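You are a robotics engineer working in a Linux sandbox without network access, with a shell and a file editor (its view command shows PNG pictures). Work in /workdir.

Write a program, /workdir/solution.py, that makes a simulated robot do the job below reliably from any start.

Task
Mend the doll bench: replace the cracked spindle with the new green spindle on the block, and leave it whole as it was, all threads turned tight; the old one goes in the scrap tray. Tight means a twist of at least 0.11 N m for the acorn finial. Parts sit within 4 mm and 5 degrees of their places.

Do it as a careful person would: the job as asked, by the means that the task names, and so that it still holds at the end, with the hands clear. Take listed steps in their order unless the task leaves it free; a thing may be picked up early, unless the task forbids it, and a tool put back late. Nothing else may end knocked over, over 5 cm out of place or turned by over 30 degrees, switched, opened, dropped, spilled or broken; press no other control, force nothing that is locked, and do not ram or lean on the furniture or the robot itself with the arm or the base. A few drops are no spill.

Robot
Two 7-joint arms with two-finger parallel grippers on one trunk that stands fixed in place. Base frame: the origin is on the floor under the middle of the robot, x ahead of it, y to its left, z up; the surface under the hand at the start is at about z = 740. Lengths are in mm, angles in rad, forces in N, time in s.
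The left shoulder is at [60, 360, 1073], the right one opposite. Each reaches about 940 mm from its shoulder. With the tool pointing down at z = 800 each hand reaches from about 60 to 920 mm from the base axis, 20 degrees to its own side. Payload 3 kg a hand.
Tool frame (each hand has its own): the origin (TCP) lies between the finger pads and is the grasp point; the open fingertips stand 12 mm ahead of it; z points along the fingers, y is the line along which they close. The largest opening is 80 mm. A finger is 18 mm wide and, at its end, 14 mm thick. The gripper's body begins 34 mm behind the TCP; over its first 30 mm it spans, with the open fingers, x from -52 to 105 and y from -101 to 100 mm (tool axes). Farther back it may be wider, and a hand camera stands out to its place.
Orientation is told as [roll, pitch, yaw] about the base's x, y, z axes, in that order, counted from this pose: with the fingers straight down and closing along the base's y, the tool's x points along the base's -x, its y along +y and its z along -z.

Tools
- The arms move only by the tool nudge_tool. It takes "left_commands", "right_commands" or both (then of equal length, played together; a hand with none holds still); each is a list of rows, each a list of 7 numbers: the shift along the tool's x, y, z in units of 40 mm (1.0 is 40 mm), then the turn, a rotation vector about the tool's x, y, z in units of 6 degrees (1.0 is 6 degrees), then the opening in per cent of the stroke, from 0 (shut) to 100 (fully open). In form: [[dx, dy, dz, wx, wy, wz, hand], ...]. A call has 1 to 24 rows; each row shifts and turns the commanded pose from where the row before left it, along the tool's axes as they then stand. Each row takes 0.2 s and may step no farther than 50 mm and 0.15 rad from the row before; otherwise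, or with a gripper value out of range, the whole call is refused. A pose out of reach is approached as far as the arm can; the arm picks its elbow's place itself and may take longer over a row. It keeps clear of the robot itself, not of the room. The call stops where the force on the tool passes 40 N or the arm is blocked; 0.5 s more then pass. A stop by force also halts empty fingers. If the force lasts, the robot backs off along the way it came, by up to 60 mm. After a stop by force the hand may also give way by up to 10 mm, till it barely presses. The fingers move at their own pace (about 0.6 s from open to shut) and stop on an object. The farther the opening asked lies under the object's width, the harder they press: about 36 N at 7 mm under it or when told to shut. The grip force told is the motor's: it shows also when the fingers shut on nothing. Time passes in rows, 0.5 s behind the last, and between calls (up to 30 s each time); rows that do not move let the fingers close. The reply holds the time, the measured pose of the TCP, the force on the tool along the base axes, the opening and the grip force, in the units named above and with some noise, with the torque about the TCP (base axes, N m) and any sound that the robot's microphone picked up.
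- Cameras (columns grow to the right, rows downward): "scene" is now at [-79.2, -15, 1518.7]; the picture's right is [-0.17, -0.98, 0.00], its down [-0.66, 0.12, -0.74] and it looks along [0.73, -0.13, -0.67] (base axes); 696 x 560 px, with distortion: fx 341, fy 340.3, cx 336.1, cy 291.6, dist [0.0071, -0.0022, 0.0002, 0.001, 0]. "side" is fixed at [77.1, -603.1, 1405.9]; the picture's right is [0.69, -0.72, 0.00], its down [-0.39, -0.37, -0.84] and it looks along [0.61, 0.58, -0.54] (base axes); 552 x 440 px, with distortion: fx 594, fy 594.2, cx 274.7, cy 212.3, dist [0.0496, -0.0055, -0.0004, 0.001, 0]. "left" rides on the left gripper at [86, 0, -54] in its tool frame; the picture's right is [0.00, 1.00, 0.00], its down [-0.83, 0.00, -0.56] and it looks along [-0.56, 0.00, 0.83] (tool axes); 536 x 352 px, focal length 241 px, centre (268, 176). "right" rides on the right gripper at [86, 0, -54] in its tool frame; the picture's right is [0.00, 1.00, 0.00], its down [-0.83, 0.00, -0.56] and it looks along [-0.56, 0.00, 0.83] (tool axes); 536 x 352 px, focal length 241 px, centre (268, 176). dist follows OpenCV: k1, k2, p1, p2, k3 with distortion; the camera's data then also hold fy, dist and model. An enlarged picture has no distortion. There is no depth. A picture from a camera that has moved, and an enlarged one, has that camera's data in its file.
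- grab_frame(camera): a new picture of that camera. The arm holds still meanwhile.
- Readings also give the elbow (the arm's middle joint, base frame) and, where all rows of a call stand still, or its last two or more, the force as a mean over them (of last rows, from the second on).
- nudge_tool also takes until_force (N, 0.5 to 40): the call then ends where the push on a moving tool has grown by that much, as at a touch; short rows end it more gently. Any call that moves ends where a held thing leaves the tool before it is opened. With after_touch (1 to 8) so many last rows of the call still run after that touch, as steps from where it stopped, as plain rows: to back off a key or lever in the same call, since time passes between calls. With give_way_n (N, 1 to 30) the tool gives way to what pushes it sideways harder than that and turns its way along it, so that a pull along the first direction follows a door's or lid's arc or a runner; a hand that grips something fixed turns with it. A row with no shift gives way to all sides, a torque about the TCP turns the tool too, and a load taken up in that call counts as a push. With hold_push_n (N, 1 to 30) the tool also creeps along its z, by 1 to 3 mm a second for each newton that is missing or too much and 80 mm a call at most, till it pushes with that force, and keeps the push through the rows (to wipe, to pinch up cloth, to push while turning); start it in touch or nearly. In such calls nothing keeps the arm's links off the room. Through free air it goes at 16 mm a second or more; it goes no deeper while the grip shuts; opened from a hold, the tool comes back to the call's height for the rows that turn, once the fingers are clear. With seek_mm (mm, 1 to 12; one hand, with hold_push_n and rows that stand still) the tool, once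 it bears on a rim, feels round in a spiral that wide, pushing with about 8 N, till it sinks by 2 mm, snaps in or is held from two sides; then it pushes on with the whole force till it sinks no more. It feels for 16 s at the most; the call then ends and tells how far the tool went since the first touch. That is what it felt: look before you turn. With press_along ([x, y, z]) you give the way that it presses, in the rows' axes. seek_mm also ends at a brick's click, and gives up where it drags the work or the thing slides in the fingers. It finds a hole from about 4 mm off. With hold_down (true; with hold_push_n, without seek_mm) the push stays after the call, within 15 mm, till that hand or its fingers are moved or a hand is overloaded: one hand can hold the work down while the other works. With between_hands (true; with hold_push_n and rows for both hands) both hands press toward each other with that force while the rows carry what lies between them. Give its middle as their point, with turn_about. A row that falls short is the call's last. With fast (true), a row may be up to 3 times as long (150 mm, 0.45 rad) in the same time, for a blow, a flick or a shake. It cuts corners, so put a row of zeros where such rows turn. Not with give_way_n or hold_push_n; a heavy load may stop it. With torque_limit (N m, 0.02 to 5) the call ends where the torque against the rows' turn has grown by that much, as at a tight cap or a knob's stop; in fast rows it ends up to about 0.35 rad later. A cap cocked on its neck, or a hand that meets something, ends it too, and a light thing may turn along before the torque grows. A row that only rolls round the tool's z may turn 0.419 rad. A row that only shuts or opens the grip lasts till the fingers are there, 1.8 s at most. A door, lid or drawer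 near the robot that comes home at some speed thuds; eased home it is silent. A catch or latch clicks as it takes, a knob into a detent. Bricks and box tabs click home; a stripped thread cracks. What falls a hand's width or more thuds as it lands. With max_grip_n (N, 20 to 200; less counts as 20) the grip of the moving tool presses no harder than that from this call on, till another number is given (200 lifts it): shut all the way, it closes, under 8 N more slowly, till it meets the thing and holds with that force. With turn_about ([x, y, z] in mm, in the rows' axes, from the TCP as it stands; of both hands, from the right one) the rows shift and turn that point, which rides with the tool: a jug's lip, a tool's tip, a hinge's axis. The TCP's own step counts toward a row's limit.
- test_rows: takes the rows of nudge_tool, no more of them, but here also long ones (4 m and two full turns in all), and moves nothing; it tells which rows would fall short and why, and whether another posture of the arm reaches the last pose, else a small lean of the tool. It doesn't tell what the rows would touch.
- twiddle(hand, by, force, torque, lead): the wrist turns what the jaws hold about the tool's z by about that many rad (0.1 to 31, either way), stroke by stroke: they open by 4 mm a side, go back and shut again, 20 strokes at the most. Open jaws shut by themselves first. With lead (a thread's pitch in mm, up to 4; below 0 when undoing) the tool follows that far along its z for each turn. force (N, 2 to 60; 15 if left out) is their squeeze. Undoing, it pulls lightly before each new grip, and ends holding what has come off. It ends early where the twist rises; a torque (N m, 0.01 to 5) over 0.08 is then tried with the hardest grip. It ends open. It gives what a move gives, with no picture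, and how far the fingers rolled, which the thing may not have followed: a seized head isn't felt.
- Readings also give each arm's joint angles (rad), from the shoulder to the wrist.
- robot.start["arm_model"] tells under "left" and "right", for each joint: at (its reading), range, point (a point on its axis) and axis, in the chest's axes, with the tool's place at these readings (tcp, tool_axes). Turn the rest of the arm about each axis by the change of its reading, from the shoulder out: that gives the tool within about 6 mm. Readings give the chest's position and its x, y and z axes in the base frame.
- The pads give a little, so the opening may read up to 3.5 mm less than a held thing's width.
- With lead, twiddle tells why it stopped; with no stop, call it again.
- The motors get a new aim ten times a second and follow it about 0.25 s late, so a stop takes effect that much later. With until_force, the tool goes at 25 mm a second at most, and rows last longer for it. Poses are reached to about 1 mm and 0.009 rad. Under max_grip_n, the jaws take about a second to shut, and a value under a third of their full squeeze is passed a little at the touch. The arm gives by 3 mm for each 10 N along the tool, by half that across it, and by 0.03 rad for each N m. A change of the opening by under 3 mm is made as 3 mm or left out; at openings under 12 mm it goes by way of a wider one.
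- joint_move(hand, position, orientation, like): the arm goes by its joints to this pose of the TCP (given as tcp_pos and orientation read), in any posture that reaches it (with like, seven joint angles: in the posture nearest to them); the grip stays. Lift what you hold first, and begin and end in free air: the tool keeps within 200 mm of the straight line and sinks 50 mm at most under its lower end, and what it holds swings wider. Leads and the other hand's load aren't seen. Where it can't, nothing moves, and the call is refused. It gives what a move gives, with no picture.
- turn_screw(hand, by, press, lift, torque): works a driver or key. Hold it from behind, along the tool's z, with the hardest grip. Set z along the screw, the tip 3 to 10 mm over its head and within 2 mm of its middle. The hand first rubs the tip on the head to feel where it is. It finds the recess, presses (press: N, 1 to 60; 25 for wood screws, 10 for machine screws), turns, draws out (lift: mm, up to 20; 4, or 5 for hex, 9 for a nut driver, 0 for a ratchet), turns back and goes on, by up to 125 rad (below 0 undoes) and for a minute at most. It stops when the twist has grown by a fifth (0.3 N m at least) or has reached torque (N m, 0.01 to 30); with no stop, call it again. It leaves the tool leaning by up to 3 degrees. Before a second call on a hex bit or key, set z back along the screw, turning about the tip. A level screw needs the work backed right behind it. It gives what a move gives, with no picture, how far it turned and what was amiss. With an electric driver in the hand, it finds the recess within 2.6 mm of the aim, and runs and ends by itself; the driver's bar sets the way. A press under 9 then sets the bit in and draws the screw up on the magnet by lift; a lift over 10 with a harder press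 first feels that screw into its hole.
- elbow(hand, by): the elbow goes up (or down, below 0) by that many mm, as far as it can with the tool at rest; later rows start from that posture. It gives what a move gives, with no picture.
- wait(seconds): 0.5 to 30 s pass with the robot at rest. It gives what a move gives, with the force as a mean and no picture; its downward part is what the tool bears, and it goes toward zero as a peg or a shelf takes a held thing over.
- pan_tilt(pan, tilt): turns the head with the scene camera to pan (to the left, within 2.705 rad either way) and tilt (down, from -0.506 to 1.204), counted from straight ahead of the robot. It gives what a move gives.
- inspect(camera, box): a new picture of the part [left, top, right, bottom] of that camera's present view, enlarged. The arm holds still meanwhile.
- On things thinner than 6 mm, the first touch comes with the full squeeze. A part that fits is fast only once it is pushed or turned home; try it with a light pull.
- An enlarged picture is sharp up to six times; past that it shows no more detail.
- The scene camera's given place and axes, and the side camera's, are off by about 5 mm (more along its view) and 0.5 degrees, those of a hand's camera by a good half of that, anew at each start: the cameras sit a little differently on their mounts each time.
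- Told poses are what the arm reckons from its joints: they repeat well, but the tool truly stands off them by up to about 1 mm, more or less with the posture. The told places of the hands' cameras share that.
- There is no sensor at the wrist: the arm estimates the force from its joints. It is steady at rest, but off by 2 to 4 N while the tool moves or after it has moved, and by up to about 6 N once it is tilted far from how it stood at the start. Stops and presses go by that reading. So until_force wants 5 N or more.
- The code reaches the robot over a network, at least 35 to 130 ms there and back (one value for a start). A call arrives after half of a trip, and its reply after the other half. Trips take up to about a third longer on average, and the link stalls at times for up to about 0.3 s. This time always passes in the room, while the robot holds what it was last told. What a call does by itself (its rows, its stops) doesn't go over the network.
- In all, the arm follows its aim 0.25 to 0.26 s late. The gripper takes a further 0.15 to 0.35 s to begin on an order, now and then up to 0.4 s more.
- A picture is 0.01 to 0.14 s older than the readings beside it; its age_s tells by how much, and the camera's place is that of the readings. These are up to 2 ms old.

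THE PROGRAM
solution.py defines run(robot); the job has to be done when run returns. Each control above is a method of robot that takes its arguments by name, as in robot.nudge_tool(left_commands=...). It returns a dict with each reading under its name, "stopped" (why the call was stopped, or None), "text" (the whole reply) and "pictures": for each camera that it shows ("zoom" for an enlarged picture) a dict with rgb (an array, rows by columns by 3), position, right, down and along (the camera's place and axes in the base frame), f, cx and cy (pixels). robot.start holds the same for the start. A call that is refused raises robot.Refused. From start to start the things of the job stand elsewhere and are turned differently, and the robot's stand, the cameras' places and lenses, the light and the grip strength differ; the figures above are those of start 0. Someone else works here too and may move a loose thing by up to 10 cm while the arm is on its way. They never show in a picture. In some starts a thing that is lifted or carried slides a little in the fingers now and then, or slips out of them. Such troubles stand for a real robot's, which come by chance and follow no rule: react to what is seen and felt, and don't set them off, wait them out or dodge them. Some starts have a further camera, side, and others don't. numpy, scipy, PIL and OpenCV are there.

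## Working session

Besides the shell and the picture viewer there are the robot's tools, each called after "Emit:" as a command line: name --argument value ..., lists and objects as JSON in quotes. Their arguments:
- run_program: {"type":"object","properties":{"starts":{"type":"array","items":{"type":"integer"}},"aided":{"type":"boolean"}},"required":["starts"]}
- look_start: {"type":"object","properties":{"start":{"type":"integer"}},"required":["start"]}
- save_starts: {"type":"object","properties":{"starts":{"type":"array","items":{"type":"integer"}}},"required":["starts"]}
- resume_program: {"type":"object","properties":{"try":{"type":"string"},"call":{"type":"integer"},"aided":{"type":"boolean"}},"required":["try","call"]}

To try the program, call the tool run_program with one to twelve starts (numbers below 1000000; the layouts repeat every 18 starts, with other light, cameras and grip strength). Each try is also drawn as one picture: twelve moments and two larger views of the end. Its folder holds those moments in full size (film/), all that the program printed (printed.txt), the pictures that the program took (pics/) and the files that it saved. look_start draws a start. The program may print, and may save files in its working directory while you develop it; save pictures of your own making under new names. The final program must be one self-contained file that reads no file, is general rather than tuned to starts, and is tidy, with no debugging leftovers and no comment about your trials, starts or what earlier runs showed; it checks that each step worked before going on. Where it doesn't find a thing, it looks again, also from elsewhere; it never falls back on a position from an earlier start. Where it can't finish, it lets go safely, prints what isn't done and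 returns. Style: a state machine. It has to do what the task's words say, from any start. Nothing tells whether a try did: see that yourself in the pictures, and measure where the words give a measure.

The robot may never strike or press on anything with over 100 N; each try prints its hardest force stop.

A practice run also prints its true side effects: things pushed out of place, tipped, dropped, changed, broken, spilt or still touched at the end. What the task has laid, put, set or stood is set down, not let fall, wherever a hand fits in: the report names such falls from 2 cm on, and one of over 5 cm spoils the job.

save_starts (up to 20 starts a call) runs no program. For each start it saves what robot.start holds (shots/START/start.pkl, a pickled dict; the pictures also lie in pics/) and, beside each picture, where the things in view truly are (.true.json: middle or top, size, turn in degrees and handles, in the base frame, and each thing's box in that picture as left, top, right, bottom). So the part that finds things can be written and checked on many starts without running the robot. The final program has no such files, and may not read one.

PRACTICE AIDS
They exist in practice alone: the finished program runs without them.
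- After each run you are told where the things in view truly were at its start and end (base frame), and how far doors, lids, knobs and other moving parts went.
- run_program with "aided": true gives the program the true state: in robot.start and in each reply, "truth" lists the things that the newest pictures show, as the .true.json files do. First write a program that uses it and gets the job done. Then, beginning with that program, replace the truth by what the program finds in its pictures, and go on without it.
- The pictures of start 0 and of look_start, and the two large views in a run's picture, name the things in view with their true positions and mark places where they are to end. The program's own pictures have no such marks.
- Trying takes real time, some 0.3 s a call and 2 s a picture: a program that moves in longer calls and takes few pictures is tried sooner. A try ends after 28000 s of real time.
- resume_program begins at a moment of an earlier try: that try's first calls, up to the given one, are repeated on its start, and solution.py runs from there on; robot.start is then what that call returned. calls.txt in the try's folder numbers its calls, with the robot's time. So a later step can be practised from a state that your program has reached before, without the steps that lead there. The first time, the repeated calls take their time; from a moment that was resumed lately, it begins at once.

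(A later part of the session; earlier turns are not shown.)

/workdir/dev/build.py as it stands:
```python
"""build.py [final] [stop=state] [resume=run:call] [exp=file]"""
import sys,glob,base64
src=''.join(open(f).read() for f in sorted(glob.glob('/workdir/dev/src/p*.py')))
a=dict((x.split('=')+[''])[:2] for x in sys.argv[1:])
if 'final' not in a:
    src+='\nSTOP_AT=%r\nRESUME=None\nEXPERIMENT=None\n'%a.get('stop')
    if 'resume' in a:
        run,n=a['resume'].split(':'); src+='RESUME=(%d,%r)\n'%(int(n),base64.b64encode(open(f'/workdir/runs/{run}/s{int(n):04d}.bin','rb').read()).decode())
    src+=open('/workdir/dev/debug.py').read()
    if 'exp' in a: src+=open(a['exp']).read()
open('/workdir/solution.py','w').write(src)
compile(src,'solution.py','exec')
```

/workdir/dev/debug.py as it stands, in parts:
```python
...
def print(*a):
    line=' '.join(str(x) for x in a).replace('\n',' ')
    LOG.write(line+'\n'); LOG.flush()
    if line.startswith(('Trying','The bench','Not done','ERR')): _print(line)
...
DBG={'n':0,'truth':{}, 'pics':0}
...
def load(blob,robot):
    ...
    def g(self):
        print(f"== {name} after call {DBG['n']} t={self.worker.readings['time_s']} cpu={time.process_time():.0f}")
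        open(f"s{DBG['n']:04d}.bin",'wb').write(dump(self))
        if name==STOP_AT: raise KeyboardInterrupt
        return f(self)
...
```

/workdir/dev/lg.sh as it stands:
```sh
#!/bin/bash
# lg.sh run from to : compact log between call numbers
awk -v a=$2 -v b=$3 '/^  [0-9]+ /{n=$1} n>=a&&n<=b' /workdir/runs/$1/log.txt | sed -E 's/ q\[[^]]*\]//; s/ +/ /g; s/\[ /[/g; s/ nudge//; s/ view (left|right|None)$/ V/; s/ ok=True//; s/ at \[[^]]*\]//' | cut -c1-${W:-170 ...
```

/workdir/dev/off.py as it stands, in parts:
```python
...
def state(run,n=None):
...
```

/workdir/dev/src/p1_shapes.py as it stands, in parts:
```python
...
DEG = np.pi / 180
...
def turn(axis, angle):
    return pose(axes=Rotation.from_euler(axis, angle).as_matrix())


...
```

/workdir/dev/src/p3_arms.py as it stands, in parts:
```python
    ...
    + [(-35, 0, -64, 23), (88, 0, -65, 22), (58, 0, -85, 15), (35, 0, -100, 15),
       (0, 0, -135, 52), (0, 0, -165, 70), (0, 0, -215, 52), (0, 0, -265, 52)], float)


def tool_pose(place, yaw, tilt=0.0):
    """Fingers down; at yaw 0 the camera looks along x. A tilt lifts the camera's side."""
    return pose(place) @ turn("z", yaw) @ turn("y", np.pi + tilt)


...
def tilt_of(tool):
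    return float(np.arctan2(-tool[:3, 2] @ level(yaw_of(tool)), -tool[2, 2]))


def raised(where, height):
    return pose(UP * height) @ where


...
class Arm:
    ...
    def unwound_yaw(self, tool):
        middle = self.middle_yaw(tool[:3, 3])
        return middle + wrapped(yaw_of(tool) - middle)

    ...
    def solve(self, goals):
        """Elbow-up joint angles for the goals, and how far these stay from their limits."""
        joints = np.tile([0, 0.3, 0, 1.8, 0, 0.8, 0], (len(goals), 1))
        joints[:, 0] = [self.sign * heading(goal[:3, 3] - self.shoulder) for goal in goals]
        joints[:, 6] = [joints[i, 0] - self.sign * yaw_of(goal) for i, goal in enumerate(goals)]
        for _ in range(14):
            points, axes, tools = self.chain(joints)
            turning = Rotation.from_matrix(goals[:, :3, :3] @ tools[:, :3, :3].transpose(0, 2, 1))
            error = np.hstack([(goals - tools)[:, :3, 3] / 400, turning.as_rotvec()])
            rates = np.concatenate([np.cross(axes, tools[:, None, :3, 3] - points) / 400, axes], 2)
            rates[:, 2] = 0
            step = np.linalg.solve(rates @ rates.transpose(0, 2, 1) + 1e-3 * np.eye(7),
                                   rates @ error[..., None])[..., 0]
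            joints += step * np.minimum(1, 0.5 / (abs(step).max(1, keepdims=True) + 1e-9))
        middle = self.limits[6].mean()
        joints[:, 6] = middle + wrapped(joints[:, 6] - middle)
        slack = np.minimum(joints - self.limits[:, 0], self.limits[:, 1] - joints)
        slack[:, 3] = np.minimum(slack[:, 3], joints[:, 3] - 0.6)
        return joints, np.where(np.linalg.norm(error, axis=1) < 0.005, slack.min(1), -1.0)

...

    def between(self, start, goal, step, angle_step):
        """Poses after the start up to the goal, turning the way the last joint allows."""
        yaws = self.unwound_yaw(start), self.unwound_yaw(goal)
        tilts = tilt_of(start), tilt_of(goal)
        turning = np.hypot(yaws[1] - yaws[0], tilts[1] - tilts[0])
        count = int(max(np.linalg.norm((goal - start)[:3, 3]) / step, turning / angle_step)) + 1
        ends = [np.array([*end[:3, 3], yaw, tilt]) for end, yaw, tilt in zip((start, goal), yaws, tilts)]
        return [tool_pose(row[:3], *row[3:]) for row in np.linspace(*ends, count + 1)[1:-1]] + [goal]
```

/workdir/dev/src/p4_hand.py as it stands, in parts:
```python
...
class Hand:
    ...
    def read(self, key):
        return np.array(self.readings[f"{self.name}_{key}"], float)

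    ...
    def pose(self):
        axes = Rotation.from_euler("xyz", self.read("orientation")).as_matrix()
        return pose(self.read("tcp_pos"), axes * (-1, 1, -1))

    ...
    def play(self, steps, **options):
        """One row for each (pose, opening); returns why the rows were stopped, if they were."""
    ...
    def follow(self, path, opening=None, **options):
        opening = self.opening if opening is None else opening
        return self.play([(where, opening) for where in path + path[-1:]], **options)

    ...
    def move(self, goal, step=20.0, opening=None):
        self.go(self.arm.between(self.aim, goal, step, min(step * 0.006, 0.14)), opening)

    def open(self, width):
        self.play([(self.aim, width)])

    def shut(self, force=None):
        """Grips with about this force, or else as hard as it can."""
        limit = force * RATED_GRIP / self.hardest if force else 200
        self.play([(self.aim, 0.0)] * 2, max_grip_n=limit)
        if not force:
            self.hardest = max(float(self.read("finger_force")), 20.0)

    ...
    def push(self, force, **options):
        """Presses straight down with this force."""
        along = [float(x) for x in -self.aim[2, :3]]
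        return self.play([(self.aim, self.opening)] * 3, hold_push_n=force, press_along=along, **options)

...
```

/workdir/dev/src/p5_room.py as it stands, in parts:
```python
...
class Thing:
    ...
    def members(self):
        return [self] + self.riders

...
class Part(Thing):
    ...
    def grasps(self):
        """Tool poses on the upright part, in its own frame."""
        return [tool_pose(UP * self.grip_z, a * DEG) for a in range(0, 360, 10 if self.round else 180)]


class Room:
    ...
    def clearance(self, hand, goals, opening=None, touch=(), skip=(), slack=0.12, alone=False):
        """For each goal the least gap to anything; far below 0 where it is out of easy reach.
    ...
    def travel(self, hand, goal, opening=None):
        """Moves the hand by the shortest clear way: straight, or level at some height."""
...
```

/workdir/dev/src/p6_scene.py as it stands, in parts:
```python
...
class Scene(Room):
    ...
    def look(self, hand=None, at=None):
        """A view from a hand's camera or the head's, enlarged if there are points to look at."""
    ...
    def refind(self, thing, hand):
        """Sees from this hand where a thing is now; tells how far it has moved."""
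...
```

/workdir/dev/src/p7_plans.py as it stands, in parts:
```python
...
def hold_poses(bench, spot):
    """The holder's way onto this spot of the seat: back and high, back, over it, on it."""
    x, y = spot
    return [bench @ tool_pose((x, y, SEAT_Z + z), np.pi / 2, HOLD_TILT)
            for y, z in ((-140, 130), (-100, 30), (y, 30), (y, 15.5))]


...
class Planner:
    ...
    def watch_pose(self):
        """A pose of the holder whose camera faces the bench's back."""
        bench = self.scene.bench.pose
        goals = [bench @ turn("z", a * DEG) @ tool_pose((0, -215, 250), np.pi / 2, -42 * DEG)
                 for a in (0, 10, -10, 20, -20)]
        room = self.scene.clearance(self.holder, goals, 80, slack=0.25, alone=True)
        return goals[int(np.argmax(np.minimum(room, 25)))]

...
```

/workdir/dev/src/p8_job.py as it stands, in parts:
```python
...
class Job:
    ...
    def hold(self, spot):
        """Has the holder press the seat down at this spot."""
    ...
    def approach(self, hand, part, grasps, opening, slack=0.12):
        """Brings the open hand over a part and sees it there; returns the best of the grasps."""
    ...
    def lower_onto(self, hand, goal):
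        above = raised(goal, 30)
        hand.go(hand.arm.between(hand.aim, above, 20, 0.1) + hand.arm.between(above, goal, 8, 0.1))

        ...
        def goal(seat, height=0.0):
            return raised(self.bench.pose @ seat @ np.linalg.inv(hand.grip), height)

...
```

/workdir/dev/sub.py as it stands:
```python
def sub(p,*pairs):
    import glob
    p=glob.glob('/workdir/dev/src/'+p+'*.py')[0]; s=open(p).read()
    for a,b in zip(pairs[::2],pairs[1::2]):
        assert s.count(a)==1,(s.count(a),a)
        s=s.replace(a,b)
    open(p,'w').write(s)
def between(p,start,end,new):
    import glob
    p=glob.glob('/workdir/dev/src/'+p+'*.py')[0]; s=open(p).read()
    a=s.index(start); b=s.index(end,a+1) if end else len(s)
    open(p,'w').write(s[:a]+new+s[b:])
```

```bash
cd /workdir; cat > dev/x3.py <<'EOF'
def EXPERIMENT(job):
    hand=job.worker; sc=job.scene; B=lambda: job.bench.pose
    def fz(): return float(hand.read('wrist_force')[2])
    def zs(tag):
        sc.look(hand); print('EXP',tag,[(t['name'][:5],t['centre'],t['tilt']) for t in DBG['last'] if 'spindle' in t['name'] and abs(t['centre'][2]-870)<40 and 'rail' not in t['name'] or 'seat' in t['name']])
    def series(tag,r,ds):
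        F=[]
        for d in ds:
            hand.play([(raised(r,d),0.0)]); F.append(f"{hand.pose[2,3]-r[2,3]:.1f}:{fz()}/{hand.width}")
        print('EXP',tag,' '.join(F),'grip',hand.read('finger_force'))
    c=sc.cracked
    job.hold(job.plan.pull_spot)
    g0=job.approach(hand,c,c.grasps(),24); g=c.pose@g0
    up=np.sign((g[:3,1]@B()[:3,1]))      # roll that lifts the palm's end at the front
    for roll in (5,5,8):
        job.lower_onto(hand,g); hand.shut()
        r=g@pose((0,0,3.5))@turn('x',up*roll*DEG)@pose((0,0,-3.5))
        hand.play([(r,0.0)]*2); print('EXP rolled',roll,hand.read('wrist_force'),hand.read('wrist_torque'),hand.width)
        series(f'pull roll {roll}',r,np.arange(2,13,2.0)); zs('pulled')
        series(f'back',r,[9,6,3,0]); hand.play([(g,0.0)]*2); hand.push(30); hand.push(30); hand.open(24); hand.aim=hand.pose; hand.move(raised(g,60)); zs(roll); sc.refind(job.bench,hand)
    job.lower_onto(hand,g); hand.shut()
    r=g@pose((0,0,3.5))@turn('x',up*5*DEG)@pose((0,0,-3.5))
    hand.follow([r,r]+[raised(r,h) for h in np.arange(2,23,2.0)]); print('EXP through',hand.read('wrist_force'),hand.width); zs('out')
    hand.follow([raised(g,24)]); zs('upright')
EOF
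python3 dev/build.py resume=027_start1011:145 exp=dev/x3.py
```

```text
(no output)
```

Emit:
resume_program --try "runs/027_start1011" --call 145 --aided true

```text
start 1011: the program ran to its end; ended at 409 s after 79 calls; force stops 0; side effects: doll seat is still touched; doll cracked is still touched; picture: runs/031_start1011/film.png
truly, at the start (base frame, mm): doll bench seat middle [677.0, -32.0, 841.0], turned -133.0 degrees; green spindle middle [736.0, -17.0, 857.0], turned -133.0 degrees; green spindle middle [712.0, -42.0, 857.0], turned -133.0 degrees; green spindle middle [682.0, -189.0, 806.0], turned -95.0 degrees; green spindle middle [665.0, -91.0, 857.0], turned -133.0 degrees; spindle rail middle [700.0, -55.0, 907.0], turned -133.0 degrees; yellow crest board middle [700.0, -54.0, 933.0], turned -133.0 degrees; acorn finial middle [761.0, 9.0, 946.0], turned -133.0 degrees; acorn finial middle [640.0, -118.0, 946.0], turned -133.0 degrees; cracked spindle middle [689.0, -67.0, 857.0], turned -133.0 degrees; doll scrap top [691.0, 202.0, 744.0], turned -129.0 degrees; block middle [680.0, -217.0, 752.0], turned -95.0 degrees
truly, at the end (base frame, mm): doll bench seat middle [616.0, -31.0, 841.0], turned -161.0 degrees; green spindle middle [675.0, -45.0, 857.0], turned -161.0 degrees; green spindle middle [642.0, -56.0, 857.0], turned -161.0 degrees; green spindle middle [682.0, -189.0, 806.0], turned -95.0 degrees; green spindle middle [578.0, -78.0, 857.0], turned -161.0 degrees; spindle rail middle [660.0, -460.0, 746.0], turned -150.0 degrees; yellow crest board middle [719.0, -340.0, 760.0], turned -150.0 degrees; acorn finial middle [580.0, -220.0, 756.0], turned 97.0 degrees; acorn finial middle [560.0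, -300.0, 756.0], turned 161.0 degrees; cracked spindle middle [612.0, -68.0, 858.0], turned -156.0 degrees; doll scrap top [691.0, 202.0, 744.0], turned -129.0 degrees; block middle [680.0, -217.0, 752.0], turned -95.0 degrees; scrap tray middle [691.0, 202.0, 756.0], turned -129.0 degrees; leaflet middle [915.0, 10.0, 873.0], turned -93.0 degrees
```

```bash
cd /workdir; grep EXP runs/031_start1011/log.txt | cut -c1-330; W=150 dev/lg.sh 031_start1011 145 172; W=150 dev/lg.sh 031_start1011 218 226
```

```text
EXP rolled 5 [ 4.  -5.5  1.3] [-0.38 -0.52 -0.03] 10.5
EXP pull roll 5 -0.5:-2.2/10.5 -0.5:-6.1/10.5 -0.3:-9.7/10.5 0.2:-11.6/10.3 0.5:-14.3/10.3 2.5:-17.1/10.1 grip 26.8
EXP pulled [('doll ', [616.0, -31.0, 841.0], 0), ('green', [675.0, -45.0, 857.0], 0), ('green', [642.0, -56.0, 857.0], 0), ('green', [578.0, -78.0, 857.0], 0), ('crack', [611.0, -69.0, 858.0], 3)]
EXP back 2.9:-14.0/10.1 3.2:-9.7/10.1 3.1:0.0/10.1 3.1:6.0/10.1 grip 27.1
EXP 5 [('doll ', [616.0, -31.0, 841.0], 0), ('green', [675.0, -45.0, 857.0], 0), ('green', [642.0, -56.0, 857.0], 0), ('green', [578.0, -78.0, 857.0], 0), ('crack', [612.0, -67.0, 857.0], 2)]
EXP rolled 5 [-3.7 -0.8  1.1] [-0.3  -0.57  0.06] 10.3
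EXP pull roll 5 0.3:-1.7/10.3 0.3:-7.3/10.3 0.4:-13.5/10.3 6.0:-8.5/9.9 6.5:-10.5/9.7 8.3:-10.0/9.4 grip 26.6
EXP pulled [('doll ', [616.0, -30.0, 841.0], 0), ('green', [675.0, -45.0, 857.0], 0), ('green', [642.0, -56.0, 857.0], 0), ('green', [578.0, -78.0, 857.0], 0), ('crack', [612.0, -68.0, 857.0], 2)]
EXP back 8.4:-2.5/9.2 8.4:4.1/9.2 8.6:10.1/9.2 8.3:15.1/9.2 grip 26.9
EXP 5 [('doll ', [616.0, -30.0, 841.0], 0), ('green', [675.0, -45.0, 857.0], 0), ('green', [642.0, -56.0, 857.0], 0), ('green', [578.0, -78.0, 857.0], 0), ('crack', [612.0, -66.0, 857.0], 2)]
EXP rolled 8 [-1.9  0.5  2.5] [-0.43 -0.64 -0.08] 10.9
EXP pull roll 8 0.2:-2.6/10.9 0.2:-7.2/10.9 0.2:-13.0/10.9 1.0:-19.1/10.9 9.3:-9.9/9.7 11.3:-9.7/9.4 grip 26.8
EXP pulled [('doll ', [616.0, -30.0, 841.0], 0), ('green', [675.0, -45.0, 857.0], 0), ('green', [642.0, -56.0, 857.0], 0), ('green', [578.0, -78.0, 857.0], 0), ('crack', [612.0, -68.0, 858.0], 2)]
EXP back 11.3:-2.9/9.4 11.4:3.9/9.4 11.3:9.6/9.4 11.0:15.3/9.4 grip 26.8
EXP 8 [('doll ', [616.0, -30.0, 841.0], 0), ('green', [675.0, -45.0, 857.0], 0), ('green', [642.0, -56.0, 857.0], 0), ('green', [578.0, -78.0, 857.0], 0), ('crack', [612.0, -67.0, 858.0], 2)]
EXP through [-0.3 -2.8 -8.4] 5.5
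EXP out [('doll ', [616.0, -31.0, 841.0], 0), ('green', [675.0, -45.0, 857.0], 0), ('green', [642.0, -56.0, 857.0], 0), ('green', [578.0, -78.0, 857.0], 0), ('crack', [612.0, -68.0, 858.0], 2)]
EXP upright [('doll ', [616.0, -31.0, 841.0], 0), ('green', [675.0, -45.0, 857.0], 0), ('green', [642.0, -56.0, 857.0], 0), ('green', [578.0, -78.0, 857.0], 0), ('crack', [612.0, -68.0, 858.0], 2)]
 146 l t324 n4 [634.2,3.8,832.8] e[-3.1,0.0,-12.3] y-69.7 t-64.1 F[1.8,2.3,1.2] Tz-0.39 w24.4 g0.0 
 147 l t325 n3 [638.0,3.5,845.4] e[0.7,-0.3,0.3] y-69.6 t-65.3 F[0.6,2.0,0.4] Tz-0.2 w24.4 g0.1 
 148 l t327 n5 [619.8,-38.1,845.1] e[0.7,-0.3,0.1] y-69.0 t-63.9 F[1.9,2.9,1.8] Tz-0.37 w24.4 g0.1 
 149 l t328 n5 [619.9,-38.2,830.9] e[0.8,-0.4,0.4] y-69.0 t-63.9 F[1.2,3.3,2.4] Tz-0.21 w24.4 g0.0 
 150 l t329 n3 [621.6,-39.7,829.1] e[2.5,-1.9,-1.4] y-69.0 t-65.1 F[0.9,3.2,25.9] Tz-0.25 w24.4 g0.0 
 151 r t334 n18 [612.2,-69.2,953.9] e[-0.6,-0.1,-0.1] y51.0 t-0.1 F[-1.6,-0.8,1.4] Tz-0.09 w24.1 g0.1 
 152 V
 track bench s0.76 n177 moved [0.3 0.14 0. ] -0.02 ERR [0.11 -0.91] 0.10
 153 r t336 n7 [612.3,-68.9,892.1] e[-0.3,0.4,0.1] y51.0 t-0.1 F[0.1,-1.0,1.4] Tz-0.01 w24.1 g0.0 
 154 r t337 n2 [612.4,-69.2,891.6] e[-0.2,0.1,-0.4] y51.0 t0.0 F[-0.4,-2.9,1.7] Tz-0.03 w9.9 g27.7 
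 155 r t338 n2 [614.5,-71.2,891.5] e[1.7,-1.7,-0.5] y50.9 t-0.0 F[4.0,-5.5,1.3] Tz-0.03 w10.5 g27.1 
EXP rolled 5 [4. -5.5 1.3] [-0.38 -0.52 -0.03] 10.5
 156 r t339 n1 [614.5,-71.3,891.5] e[1.7,-1.8,-2.5] y50.9 t0.0 F[3.7,-4.0,-2.2] Tz-0.02 w10.5 g27.4 
 157 r t340 n1 [614.3,-71.3,891.5] e[1.5,-1.8,-4.5] y51.0 t-0.0 F[4.9,-3.5,-6.1] Tz0.01 w10.5 g27.4 
 158 r t341 n1 [613.5,-71.3,891.7] e[0.7,-1.8,-6.3] y51.0 t-0.0 F[5.1,-3.1,-9.7] Tz-0.02 w10.5 g26.6 
 159 r t342 n1 [611.5,-70.2,892.2] e[-1.3,-0.7,-7.8] y51.0 t0.3 F[2.1,-1.6,-11.6] Tz-0.08 w10.3 g26.7 
 160 r t343 n1 [611.4,-70.4,892.5] e[-1.4,-0.9,-9.5] y50.8 t0.5 F[1.3,-2.1,-14.3] Tz-0.07 w10.3 g26.8 
 161 r t343 n1 [611.2,-70.5,894.5] e[-1.6,-1.0,-9.5] y51.0 t0.5 F[1.5,-1.5,-17.1] Tz-0.13 w10.1 g26.8 
EXP pull roll 5 -0.5:-2.2/10.5 -0.5:-6.1/10.5 -0.3:-9.7/10.5 0.2:-11.6/10.3 0.5:-14.3/10.3 2.5:-17.1/10.1 grip 26.8
 162 V
EXP pulled [('doll ', [616.0, -31.0, 841.0], 0), ('green', [675.0, -45.0, 857.0], 0), ('green', [642.0, -56.0, 857.0], 0), ('green', [578.0, -78.0, 85
 163 r t344 n1 [612.0,-69.8,894.9] e[-0.8,-0.3,-6.1] y50.8 t0.5 F[-0.8,-2.6,-14.0] Tz-0.15 w10.1 g27.0 
 164 r t345 n1 [612.3,-69.5,895.2] e[-0.5,0.0,-2.8] y50.9 t0.1 F[-0.1,-1.3,-9.7] Tz-0.15 w10.1 g27.5 
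 165 r t346 n1 [612.8,-69.5,895.1] e[-0.0,0.0,0.1] y50.9 t0.3 F[-1.9,-1.4,0.0] Tz-0.15 w10.1 g26.9 
 166 r t347 n1 [612.8,-69.5,895.1] e[-0.0,0.0,3.1] y50.9 t0.2 F[-2.2,-1.5,6.0] Tz-0.16 w10.1 g27.1 
EXP back 2.9:-14.0/10.1 3.2:-9.7/10.1 3.1:0.0/10.1 3.1:6.0/10.1 grip 27.1
 167 r t348 n2 [612.1,-67.3,895.1] e[-0.5,2.0,3.1] y50.9 t0.2 F[-4.2,0.2,5.9] Tz0.02 w9.7 g27.0 
 168 r t349 n3 [613.4,-66.4,889.1] e[0.8,2.9,-2.9] y50.9 t-0.3 F[-4.2,1.6,17.8] Tz0.0 w10.3 g27.4 
 169 r t350 n3 [613.3,-66.4,878.5] e[-0.1,0.0,-10.6] y50.8 t-0.3 F[-2.7,1.4,18.3] Tz-0.05 w11.1 g27.1 
 170 r t352 n1 [613.2,-65.8,878.4] e[-0.1,0.6,-0.1] y50.8 t-0.1 F[-0.1,-1.7,2.1] Tz0.04 w23.7 g0.0 
 171 r t354 n5 [610.6,-71.8,943.8] e[-2.0,-2.5,-8.2] y50.8 t0.1 F[-1.8,-0.3,0.7] Tz-0.11 w23.7 g0.0 
 172 r t355 n2 [612.3,-69.3,951.8] e[-0.3,0.0,-0.2] y51.3 t0.2 F[0.1,-1.6,0.7] Tz-0.06 w23.7 g0.1 
 218 V
 track bench s0.72 n164 moved [0.09 -0.02 0. ] 0.03 ERR [0.34 -0.95] 0.01
 219 r t403 n7 [612.3,-69.6,891.4] e[-0.3,-0.3,-0.6] y50.6 t0.0 F[-1.2,-1.0,2.8] Tz0.02 w24.1 g0.1 
 220 r t404 n2 [611.7,-68.5,891.9] e[-0.9,0.8,-0.1] y50.7 t-0.2 F[-4.3,2.0,3.9] Tz-0.04 w10.1 g27.5 
 221 r t408 n14 [613.0,-69.7,914.6] e[0.2,-0.2,0.6] y50.8 t0.1 F[-0.3,-2.8,-8.4] Tz-0.05 w5.5 g27.7 
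EXP through [-0.3 -2.8 -8.4] 5.5
 222 V
EXP out [('doll ', [616.0, -31.0, 841.0], 0), ('green', [675.0, -45.0, 857.0], 0), ('green', [642.0, -56.0, 857.0], 0), ('green', [578.0, -78.0, 857.0
 223 r t409 n2 [612.1,-69.5,915.1] e[-0.5,-0.2,-0.9] y50.6 t0.1 F[-1.5,0.4,-10.9] Tz0.06 w5.5 g26.8 
 224 V
EXP upright [('doll ', [616.0, -31.0, 841.0], 0), ('green', [675.0, -45.0, 857.0], 0), ('green', [642.0, -56.0, 857.0], 0), ('green', [578.0, -78.0, 8
```

```bash
cd /workdir; for r in 028 029 030; do grep -h EXP runs/${r}_*/log.txt | cut -c1-260 | sed 's/np.float64//g'; echo; done; python3 - <<'EOF'
import pickle
for n in (152,162):
    r=pickle.load(open(f'/workdir/runs/031_start1011/v{n:04d}.pkl','rb'))
    print([(t['name'][:8],t.get('centre'),t.get('tilt')) for t in r['truth'] if 'spindle' in t['name'] or 'seat' in t['name']])
    print([(t[0],t[1][:3,3].round(1)) for t in r['things'][:5]])
EOF
```

```text
ERR Traceback (most recent call last):   File "solution.py", line 1801, in run     if EXPERIMENT: EXPERIMENT(job)                    ~~~~~~~~~~^^^^^   File "solution.py", line 1813, in EXPERIMENT     sc.refind(job.bench,hand)     ~~~~~~~~~^^^^^^^^^^^^^^^^   Fi

EXP room 50 0 -6.0
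EXP room 50 10 6.9
EXP room 50 -10 -9.6
EXP room 50 20 -3.5
EXP room 50 -20 -5.9
EXP room 56 0 -3.0
EXP room 56 10 8.2
EXP room 56 -10 -6.6
EXP room 56 20 -0.1
EXP room 56 -20 -3.2
EXP corner [(62.0, 10.5), (59.5, 10.5), (57.0, 10.3), (54.5, 10.1), (52.0, 9.7), (49.5, 9.4), (47.0, 0.0), (44.5, 0.0), (42.0, 0.0), (39.5, 0.0), (37.0, 0.0), (34.5, 0.0), (32.0, 0.0), (29.5, 0.0), (27.0, 0.0), (24.5, 0.0)]
EXP plain [((0.0), 6.0, 10.5), ((0.0), -1.0, 10.5), ((0.2), -6.6, 10.5), ((1.2), -9.3, 10.5), ((4.0), -9.6, 10.3), ((5.8), -9.0, 10.3), ((8.1), -8.9, 10.1), ((9.8), -9.6, 10.1)]
EXP plain [('doll ', 841.0, 0), ('green', 857.0, 0), ('green', 859.0, 1), ('green', 806.0, 0), ('green', 857.0, 0), ('crack', 857.0, 0)]
EXP roll [((-0.9), 2.2, 10.7), ((-0.8), -0.9, 10.7), ((-0.8), -4.4, 10.7), ((-0.6), -8.4, 10.7), ((0.5), -10.8, 10.7), ((2.2), -12.0, 10.7), ((4.0), -11.2, 10.7), ((9.6), -2.3, 10.
EXP roll [('doll ', 841.0, 0), ('green', 857.0, 0), ('green', 864.0, 0), ('green', 806.0, 0), ('green', 857.0, 0), ('crack', 857.0, 0)]
EXP until 14 False 1.5 16.700000000000045
EXP until 17 False -8.5 14.299999999999955
EXP until 20 False -9.5 6.399999999999977
EXP until 23 False -9.8 6.2000000000000455
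EXP until [('doll ', 841.0, 0), ('green', 857.0, 0), ('green', 863.0, 3), ('green', 806.0, 0), ('green', 857.0, 0), ('crack', 857.0, 0)]
EXP tug None -8.8 9.9 17.100000000000023
EXP tug [('doll ', 841.0, 0), ('green', 857.0, 0), ('green', 863.0, 3), ('green', 806.0, 0), ('green', 857.0, 0), ('crack', 858.0, 1)]
EXP tug None -9.8 10.1 17.299999999999955
EXP tug [('doll ', 841.0, 0), ('green', 857.0, 0), ('green', 863.0, 3), ('green', 806.0, 0), ('green', 857.0, 0), ('crack', 858.0, 1)]

EXP rolled 0 [ 1.1 -1.5  1. ] [ 0.08 -0.08  0.04] 9.7
EXP push roll 0 -0.4:3.8/9.7 -0.4:7.5/9.7 -0.6:10.6/9.7 -0.7:14.9/9.7 -1.8:15.7/9.9 -3.4:17.1/9.9 -5.5:17.3/10.1 grip 26.9
EXP 0 [('doll ', [617.0, -34.0, 841.0], 0), ('crack', [614.0, -70.0, 857.0], 1)]
EXP rolled 3 [ 2.6 -3.4  2.4] [-0.12 -0.44 -0.08] 9.7
EXP push roll 3 0.3:7.4/9.7 0.3:11.3/9.7 0.3:15.1/9.7 -0.2:17.6/9.9 -0.5:19.9/9.9 -0.5:24.4/9.9 -0.7:28.2/9.9 grip 27.0
EXP 3 [('doll ', [617.0, -34.0, 841.0], 0), ('crack', [614.0, -69.0, 857.0], 2)]
EXP rolled 6 [ 1.9 -3.8  1.7] [-0.23 -0.54 -0.07] 10.1
EXP push roll 6 0.5:5.7/10.1 0.5:9.8/10.1 0.4:12.9/10.1 0.0:15.7/10.3 -0.5:17.6/10.3 -0.5:23.0/10.3 -0.5:27.1/10.3 grip 26.8
EXP 6 [('doll ', [617.0, -34.0, 841.0], 0), ('crack', [615.0, -70.0, 857.0], 2)]
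ERR Traceback (most recent call last):   File "solution.py", line 1801, in run     if EXPERIMENT: EXPERIMENT(job)                    ~~~~~~~~~~^^^^^   File "solution.py", line 1823, in EXPERIMENT     hand.play([(r,0.0)]*2); print('EXP rolled',roll,hand.read('w

[('doll ben', [617.0, -34.0, 841.0], 0), ('green sp', [677.0, -46.0, 857.0], 0), ('green sp', [645.0, -58.0, 857.0], 0), ('green sp', [682.0, -189.0, 806.0], 0), ('green sp', [581.0, -82.0, 857.0], 0), ('spindle ', [660.0, -460.0, 746.0], 0), ('cracked ', [613.0, -70.0, 857.0], 0)]
[('bench', array([628.7, -63. , 740. ])), ('spindle', array([676.4, -44.8, 803. ])), ('spindle', array([644.6, -57. , 803. ])), ('cracked spindle', array([612.8, -69.1, 803. ])), ('spindle', array([581.1, -81.2, 803. ]))]
[('doll ben', [616.0, -31.0, 841.0], 0), ('green sp', [675.0, -45.0, 857.0], 0), ('green sp', [642.0, -56.0, 857.0], 0), ('green sp', [682.0, -189.0, 806.0], 0), ('green sp', [578.0, -78.0, 857.0], 0), ('spindle ', [660.0, -460.0, 746.0], 0), ('cracked ', [611.0, -69.0, 858.0], 3)]
[('bench', array([628.5, -63.3, 740. ])), ('spindle', array([676.1, -45.1, 803. ])), ('spindle', array([644.4, -57.2, 803. ])), ('cracked spindle', array([612.6, -69.3, 803. ])), ('spindle', array([580.8, -81.5, 803. ]))]
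```

```bash
cd /workdir; cat > dev/x3.py <<'EOF'
def EXPERIMENT(job):
    hand=job.worker; sc=job.scene; B=lambda: job.bench.pose
    def fz(): return float(hand.read('wrist_force')[2])
    def zs(tag):
        sc.look(hand); print('EXP',tag,[(t['name'][:5],t['centre'],t['tilt']) for t in DBG['last'] if 'cracked' in t['name'] or 'seat' in t['name']])
    def series(tag,r,ds,stop=2.5):
        F=[]; z0=hand.pose[2,3]; f0=hand.read('wrist_force')
        for d in ds:
            hand.play([(raised(r,d),0.0)]); f=hand.read('wrist_force'); F.append(f"{hand.pose[2,3]-z0:.1f}:{f[2]}/{f@r[:3,1]:.0f}/{hand.width}")
            if hand.pose[2,3]-z0>stop: break
        print('EXP',tag,f0,' '.join(F),'grip',hand.read('finger_force'))
        hand.open(24); hand.aim=hand.pose
    c=sc.cracked
    def reseat(g):
        hand.move(raised(g,0),6); hand.shut(); hand.push(22); hand.push(22); print('EXP seated',hand.pose[2,3]-803,fz(),hand.width); hand.open(24); hand.aim=hand.pose; hand.move(raised(g,62)); sc.refind(job.bench,hand)
    job.hold(job.plan.pull_spot)
    g0=job.approach(hand,c,c.grasps(),24)
    up=np.sign(((c.pose@g0)[:3,1]@B()[:3,1]))      # roll that lifts the palm's end at the front
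    for roll,grip in ((0,200),(2.5,200),(2.5,26),(-2.5,26),(4,20)):
        g=raised(c.pose@g0,-14)
        job.lower_onto(hand,g); hand.play([(g,0.0)]*2,max_grip_n=grip)
        r=g@pose((0,0,3.5))@turn('x',up*roll*DEG)@pose((0,0,-3.5))
        if roll: hand.play([(r,0.0)]*2)
        series(f'pull roll {roll} grip {grip}',r,np.arange(3,15,1.5)); zs('pulled'); reseat(raised(g,5))
    job.hold(job.plan.thread_spot); sc.refind(job.bench,hand)
    def at(z,d,tilt=54): return B()@pose((17,0,63+z))@turn('z',10*DEG)@tool_pose((0,d,0),-np.pi/2,-tilt*DEG)
    print('EXP room',sc.clearance(hand,[at(z,d) for z,d in ((110,50),(70,30),(50,11),(28,11))],20,touch=job.bench.members()))
    sc.travel(hand,at(110,50),20); hand.move(at(70,30),10)
    for d in (10,):
        W=[]
        for z in np.arange(52,29,-2.0):
            hand.move(at(z,d),8,20); hand.play([(hand.aim,0.0)]*2,max_grip_n=20); W.append(f"{z:.0f}:{hand.width}"); hand.open(20)
        print('EXP corner',d,' '.join(W))
    zs('end')
EOF
python3 dev/build.py resume=027_start1011:145 exp=dev/x3.py
```

```text
(no output)
```

Emit:
resume_program --try "runs/027_start1011" --call 145 --aided true

```text
start 1011: the program ran to its end; ended at 461 s after 114 calls; force stops 2, the hardest at 48 N; side effects: doll seat is still touched; doll spindle2 is still touched; picture: runs/032_start1011/film.png
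truly, at the start (base frame, mm): doll bench seat middle [677.0, -32.0, 841.0], turned -133.0 degrees; green spindle middle [736.0, -17.0, 857.0], turned -133.0 degrees; green spindle middle [712.0, -42.0, 857.0], turned -133.0 degrees; green spindle middle [682.0, -189.0, 806.0], turned -95.0 degrees; green spindle middle [665.0, -91.0, 857.0], turned -133.0 degrees; spindle rail middle [700.0, -55.0, 907.0], turned -133.0 degrees; yellow crest board middle [700.0, -54.0, 933.0], turned -133.0 degrees; acorn finial middle [761.0, 9.0, 946.0], turned -133.0 degrees; acorn finial middle [640.0, -118.0, 946.0], turned -133.0 degrees; cracked spindle middle [689.0, -67.0, 857.0], turned -133.0 degrees; doll scrap top [691.0, 202.0, 744.0], turned -129.0 degrees; block middle [680.0, -217.0, 752.0], turned -95.0 degrees
truly, at the end (base frame, mm): doll bench seat middle [618.0, -33.0, 841.0], turned -159.0 degrees; green spindle middle [677.0, -46.0, 857.0], turned -159.0 degrees; green spindle middle [645.0, -58.0, 857.0], turned -159.0 degrees; green spindle middle [683.0, -191.0, 806.0], turned -96.0 degrees; green spindle middle [581.0, -82.0, 857.0], turned -159.0 degrees; spindle rail middle [660.0, -460.0, 746.0], turned -150.0 degrees; yellow crest board middle [719.0, -340.0, 760.0], turned -150.0 degrees; acorn finial middle [580.0, -220.0, 756.0], turned 97.0 degrees; acorn finial middle [560.0, -300.0, 756.0], turned 161.0 degrees; cracked spindle middle [614.0, -68.0, 857.0], turned -159.0 degrees; doll scrap top [691.0, 202.0, 744.0], turned -129.0 degrees; block middle [680.0, -218.0, 752.0], turned -95.0 degrees; scrap tray middle [691.0, 202.0, 756.0], turned -129.0 degrees; leaflet middle [915.0, 10.0, 873.0], turned -93.0 degrees
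ERR Traceback (most recent call last):   File "solution.py", line 1801, in run     if EXPERIMENT: EXPERIMENT(job)                    ~~~~~~~~~~^^^^^   File "solution.py", line 1833, in EXPERIMENT     sc.travel(hand,at(110,50),20); hand.move(at(70,30),10)                                    ~~~~~~~~~^^^^^^^^^^^^^^   File "solution.py", line 642, in move     self.go(self.arm.between(self.aim, goal, step, min(step * 0.006, 0.14)), opening)     ~~~~~~~^^^^^^^^^^^^^^^^^^^^^^^^^^^^^^^^^^^^^^^^^^^^^^^^^^^^^^^^^^^^^^^^^^^^^^^^^^   File "solution.py", line 639, in go     raise Setback(f"the {self.name} hand was stopped: {stop}") <run_path>.Setback: the right hand was stopped: stopped in row 2 (right hand): the force on the tool passed its limit at 48 N (the readings are from after the stop); the commanded pose is now the measured one
```

```bash
cd /workdir; grep -E 'EXP|ERR T' runs/032_start1011/log.txt | cut -c1-330
```

```text
EXP pull roll 0 grip 200 [-1.  -1.7  2.1] 0.0:-4.2/0/10.7 0.3:-10.3/-1/10.7 2.2:-10.6/-1/10.7 3.7:-10.2/-2/10.7 grip 26.7
EXP pulled [('doll ', [617.0, -34.0, 841.0], 0), ('crack', [613.0, -70.0, 857.0], 1)]
EXP seated 74.39999999999998 18.8 10.7
EXP pull roll 2.5 grip 200 [-0.5 -4.9  3.9] 0.0:-2.4/-3/10.9 0.1:-6.3/-3/10.9 0.1:-8.0/-4/10.9 0.5:-11.1/-5/11.1 0.9:-12.4/-4/10.9 2.3:-12.9/-4/10.9 4.0:-12.9/-4/10.9 grip 27.0
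EXP pulled [('doll ', [617.0, -34.0, 841.0], 0), ('crack', [614.0, -70.0, 861.0], 1)]
EXP seated 74.79999999999995 17.7 10.7
EXP pull roll 2.5 grip 26 [ 1.5 -3.2  1.1] 0.0:-2.1/-4/11.1 0.0:-6.3/-5/11.1 0.0:-7.4/-5/11.1 0.2:-10.4/-5/11.1 0.5:-11.5/-5/11.1 1.7:-11.7/-4/11.1 2.8:-12.0/-4/11.1 grip 27.2
EXP pulled [('doll ', [617.0, -33.0, 841.0], 0), ('crack', [613.0, -70.0, 860.0], 1)]
EXP seated 74.10000000000002 16.5 11.1
EXP pull roll -2.5 grip 26 [-3.6  1.   2.8] 0.0:-3.8/2/10.9 0.0:-5.1/3/10.9 0.1:-10.3/3/10.9 1.1:-12.4/2/10.9 3.5:-13.2/3/10.9 grip 27.4
EXP pulled [('doll ', [617.0, -33.0, 841.0], 0), ('crack', [611.0, -68.0, 860.0], 2)]
EXP seated 74.29999999999995 21.2 10.7
EXP pull roll 4 grip 20 [ 1.7 -2.7  1.4] -0.1:-4.2/-4/11.3 0.0:-5.9/-4/11.5 0.0:-7.4/-4/11.5 0.6:-10.0/-4/11.5 2.3:-10.2/-3/11.3 3.6:-10.5/-4/11.3 grip 17.0
EXP pulled [('doll ', [617.0, -33.0, 841.0], 0), ('crack', [613.0, -70.0, 858.0], 1)]
EXP seated 74.29999999999995 4.9 10.7
EXP room [  0.95 -22.    -6.48  -7.24]
ERR Traceback (most recent call last):   File "solution.py", line 1801, in run     if EXPERIMENT: EXPERIMENT(job)                    ~~~~~~~~~~^^^^^   File "solution.py", line 1833, in EXPERIMENT     sc.travel(hand,at(110,50),20); hand.move(at(70,30),10)                                    ~~~~~~~~~^^^^^^^^^^^^^^   File "solution
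```

```bash
cd /workdir
for r in 027_start1009 027_start1008 023_start13; do echo $r; grep -E '^  [0-9]+ nudge l' runs/$r/log.txt | sed -E 's/ e\[[^]]*\]//; s/ F\[.* g[0-9.]+//' | awk '{k=$7 $8; if (k!=p) print; p=k}' | cut -c1-150 | head -14; done; python3 - <<'EOF'
import pickle
s=pickle.load(open('/workdir/shots/0/start.pkl','rb'))
print(s['arm_model']['left']['range'],s['arm_model']['right']['range'])
EOF
```

```text
027_start1009
  1 nudge l t2 n7 [519.8,250.3,1199.9] y-0.0 t0.1 q[0.31,-0.28,-0.06,2.04,-0.02,1.38,0.25]  
  6 nudge l t11 n7 [399.6,430.2,1179.9] y0.0 t0.0 q[0.16,-0.71,-0.28,2.41,-0.18,1.42,-0.02]  
  29 nudge l t55 n15 [559.5,-80.5,944.6] y-79.8 t-63.9 q[2.61,-1.14,-1.86,2.21,0.11,-0.15,-1.4]  
  31 nudge l t56 n5 [566.0,-120.2,844.7] y-79.8 t-64.0 q[2.79,-1.38,-1.99,2.02,0.02,-0.21,-1.49]  
  33 nudge l t61 n5 [573.0,-159.2,830.3] y-79.7 t-64.0 q[2.86,-1.59,-2.06,1.65,-1.51,-0.04,-0.12]  
  34 nudge l t62 n3 [574.6,-159.0,829.8] y-79.7 t-65.0 q[2.86,-1.61,-2.06,1.65,-1.5,-0.05,-0.15]  
  149 nudge l t342 n4 [573.6,-159.6,832.3] y-80.0 t-64.1 q[2.84,-1.62,-2.03,1.66,-1.52,0.0,-0.16]  
  150 nudge l t343 n3 [575.6,-159.6,846.2] y-79.5 t-65.2 q[2.84,-1.6,-2.03,1.66,-1.54,-0.02,-0.1]  
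  151 nudge l t344 n5 [556.4,-187.7,846.0] y-79.4 t-64.1 q[2.86,-1.72,-1.92,1.62,-1.81,0.12,0.07]  ['left hand out of reach,approached as far as the a
027_start1008
  1 nudge l t2 n5 [519.9,249.4,1200.1] y-0.0 t-0.1 q[0.17,-0.28,0.06,2.04,0.02,1.38,0.22]  
  6 nudge l t10 n7 [400.1,429.4,1179.7] y0.0 t0.0 q[0.02,-0.69,-0.17,2.42,-0.11,1.4,-0.09]  
  27 nudge l t49 n16 [630.9,-72.5,944.4] y-70.4 t-63.7 q[1.14,0.6,-0.65,1.91,2.08,0.85,-2.21]  
  30 nudge l t52 n2 [644.9,-109.6,845.1] y-70.5 t-64.0 q[1.09,0.87,-0.57,1.72,2.26,0.88,-2.28]  
  31 nudge l t53 n4 [657.7,-147.4,845.6] y-70.5 t-63.9 q[1.1,0.96,-0.57,1.57,2.26,0.83,-2.2]  
  32 nudge l t55 n5 [657.9,-147.4,831.1] y-70.5 t-64.0 q[1.09,0.98,-0.56,1.55,2.28,0.83,-2.22]  
  33 nudge l t56 n3 [659.4,-149.0,829.1] y-70.5 t-65.4 q[1.07,0.99,-0.55,1.54,2.31,0.85,-2.24]  
  147 nudge l t321 n4 [657.8,-147.0,829.6] y-70.6 t-64.3 q[1.06,0.98,-0.52,1.55,2.27,0.83,-2.24]  
  148 nudge l t322 n3 [660.1,-149.7,844.9] y-70.5 t-65.4 q[1.06,0.95,-0.52,1.56,2.27,0.83,-2.24]  
  149 nudge l t324 n4 [642.3,-190.3,844.6] y-69.7 t-64.1 q[1.1,0.98,-0.5,1.48,2.28,0.72,-2.2]  
  151 nudge l t326 n3 [643.7,-192.8,828.9] y-69.8 t-65.4 q[1.08,1.02,-0.48,1.45,2.32,0.74,-2.23]  
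  163 nudge l t344 n4 [642.2,-191.2,829.3] y-69.6 t-64.1 q[1.09,1.01,-0.48,1.46,2.3,0.72,-2.22]  
  164 nudge l t345 n3 [644.3,-193.0,843.1] y-69.7 t-65.3 q[1.08,0.98,-0.48,1.47,2.3,0.73,-2.22]  
  165 nudge l t347 n5 [615.6,-120.6,842.9] y-69.5 t-63.9 q[1.1,0.82,-0.52,1.78,2.31,0.83,-2.35]  
023_start13
  186 nudge l t380 n13 [606.0,165.5,813.9] y-60.4 t0.1 q[0.22,0.51,0.12,2.1,-0.11,0.54,-0.63]  
  193 nudge l t391 n12 [814.3,134.7,847.8] y23.7 t-0.3 q[0.37,1.09,-0.15,0.94,0.14,1.12,0.65]  
  195 nudge l t392 n3 [811.4,132.7,799.4] y24.2 t-1.1 q[0.38,1.14,-0.15,0.97,0.14,1.02,0.66]  
  196 nudge l t394 n5 [812.3,132.8,761.1] y24.2 t-1.2 q[0.37,1.23,-0.14,0.9,0.15,1.0,0.67]  
  197 nudge l t395 n2 [811.1,132.6,760.3] y23.7 t-1.8 q[0.38,1.22,-0.15,0.92,0.14,0.98,0.67]  
  198 nudge l t396 n3 [811.9,132.4,756.9] y23.7 t-2.0 q[0.38,1.24,-0.15,0.92,0.14,0.98,0.67]  
  199 nudge l t398 n1 [811.7,132.4,756.9] y23.7 t-1.8 q[0.38,1.24,-0.15,0.91,0.14,0.98,0.67]  
  202 nudge l t403 n16 [399.6,429.5,1180.0] y-0.3 t-0.4 q[0.22,-0.72,-0.31,2.42,-0.21,1.42,0.0]  
  203 nudge l t407 n15 [676.7,172.0,989.2] y-99.7 t-41.7 q[0.77,0.55,-0.78,1.76,1.14,1.37,-2.18]  
  315 nudge l t550 n4 [695.7,91.8,944.3] y-99.9 t-63.6 q[0.57,0.73,-0.53,1.62,1.48,1.51,-2.28]  
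  316 nudge l t551 n2 [696.2,93.0,945.5] y-99.3 t-64.2 q[0.58,0.74,-0.56,1.62,1.5,1.52,-2.28]  
  321 nudge l t557 n3 [686.5,12.0,828.9] y-99.4 t-65.0 q[0.6,0.96,-0.42,1.5,1.63,1.38,-2.35]  
  402 nudge l t812 n4 [683.4,13.8,830.2] y-99.2 t-64.2 q[0.59,0.94,-0.4,1.53,1.61,1.35,-2.36]  
  403 nudge l t813 n3 [686.3,12.7,845.3] y-99.2 t-64.7 q[0.59,0.91,-0.4,1.53,1.6,1.36,-2.34]  
[[-2.86234, 2.86234], [-1.72788, 1.72788], [-2.86234, 2.86234], [0.10472, 3.03687], [-2.86234, 2.86234], [-0.57596, 3.12414], [-3.64774, 2.07694]] [[-2.86234, 2.86234], [-1.72788, 1.72788], [-2.86234, 2.86234], [0.10472, 3.03687], [-2.86234, 2.86234], [-0.57596, 3.12414], [-3.64774, 2.07694]]
```

```bash
cd /workdir; cp -r dev/src dev/src_bak_0550; cat > /tmp/e1.py <<'EOF'
exec(open('/workdir/dev/sub.py').read())
between('p3','    def between(self, start','\n\n# ---' if False else None,'''    def between(self, start, goal, step, angle_step):
        """Poses after the start up to the goal.

        The hand turns the way its last joint allows, and where it is most upright, so that
        the wrist never passes through its stretched posture.
        """
        first, last = (np.array([self.unwound_yaw(end), tilt_of(end)]) for end in (start, goal))
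        corner = (last[0], first[1]) if abs(first[1]) < abs(last[1]) else (first[0], last[1])
        turned = np.cumsum([0, *abs(np.diff([first, corner, last], axis=0)).sum(1) + 1e-9])
        count = int(max(np.linalg.norm((goal - start)[:3, 3]) / step, turned[2] / angle_step)) + 1
        return [tool_pose(start[:3, 3] + share * (goal - start)[:3, 3],
                          *(np.interp(share * turned[2], turned, angles)
                            for angles in zip(first, corner, last)))
                for share in np.arange(1, count) / count] + [goal]
''')
sub('p3','''        slack[:, 3] = np.minimum(slack[:, 3], joints[:, 3] - 0.6)
''','''        slack[:, [3, 5]] = np.minimum(slack[:, [3, 5]], joints[:, [3, 5]] - STRETCHED)
''','''def tool_pose(place''','''def tool_pose(place''',
'''(0, 0, -265, 52)], float)
''','''(0, 0, -265, 52)], float)
STRETCHED = (0.6, 0.15)     # the least that elbow and wrist are kept bent
''')
EOF
python3 /tmp/e1.py; cat dev/vt.py | head -20; cat > /tmp/t1.py <<'EOF'
exec(open('/workdir/dev/off.py').read())
for run in ('027_start1008','027_start1009','027_start1010','027_start1011'):
    job=state(run); h=job.holder; B=job.bench.pose
    rest=tool_pose((400,h.side*430,1180),0)
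    for name,a,b in (('rest-hold',rest,hold_poses(B,job.plan.thread_spot)[0]),('rest-watch',rest,job.plan.watch_pose())):
        path=np.array(h.arm.between(a,b,42,0.14)); q,s=h.arm.solve(path)
        print(run,name,len(path),'min q6',q[:,5].min().round(2),'slack',s.min().round(2),'max dq',abs(np.diff(q,axis=0)).max().round(2),q[-1].round(2))
EOF
python3 /tmp/t1.py
```

```text
import sys,pickle,json,glob,time
import numpy as np,cv2
np.set_printoptions(suppress=True,precision=2,linewidth=170)
import os
src=''.join(open(f).read() for f in sorted(glob.glob('/workdir/dev/src/p*.py')))
exec(compile(src,'sol','exec'),globals())
def whole(acorns=True,crest=True,rail=True,skip=None):
    s=list(FRAME)
    for x in SPINDLE_XS:
        if x!=skip: s+=placed(SPINDLE,pose((x,0,SPINDLE_Z)))
    if rail: s+=placed(RAIL,pose((0,0,RAIL_Z)))
    if crest: s+=placed(CREST,pose((0,0,CREST_Z)))
    if acorns:
        for x in POST_XS: s+=placed(ACORN,pose((x,0,ACORN_Z)))
    return s
def overlay(view,rgb,solids,others=(),s=2):
    im=cv2.resize(np.ascontiguousarray(rgb[...,::-1]),None,fx=s,fy=s,interpolation=cv2.INTER_CUBIC)
    m=cv2.resize(view.masked.astype(np.uint8),None,fx=s,fy=s,interpolation=cv2.INTER_NEAREST)
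    cs,_=cv2.findContours(m,cv2.RETR_LIST,cv2.CHAIN_APPROX_NONE); cv2.drawContours(im,cs,-1,(255,255,0),1)
    if solids:
027_start1008 rest-hold 17 min q6 0.44 slack 0.29 max dq 0.33 [ 0.59  0.5   0.    1.88  1.97  0.61 -2.35]
027_start1008 rest-watch 14 min q6 0.41 slack 0.26 max dq 0.35 [ 0.62  0.22  0.    2.14  1.23  0.41 -1.67]
027_start1009 rest-hold 18 min q6 0.51 slack 0.36 max dq 0.31 [ 0.63  0.39  0.    2.05  1.9   0.71 -2.39]
027_start1009 rest-watch 16 min q6 0.49 slack 0.34 max dq 0.31 [ 0.65  0.11  0.    2.28  1.25  0.49 -1.79]
027_start1010 rest-hold 20 min q6 0.77 slack 0.61 max dq 0.2 [ 0.49  0.7   0.    1.58  1.49  0.93 -2.13]
027_start1010 rest-watch 17 min q6 0.8 slack 0.61 max dq 0.2 [ 0.47  0.43  0.    1.81  0.98  0.81 -1.78]
027_start1011 rest-hold 17 min q6 0.56 slack 0.41 max dq 0.3 [ 0.34  0.28  0.    2.21  1.86  0.79 -2.44]
027_start1011 rest-watch 14 min q6 0.56 slack 0.41 max dq 0.31 [ 0.36 -0.01  0.    2.42  1.24  0.56 -1.88]
```

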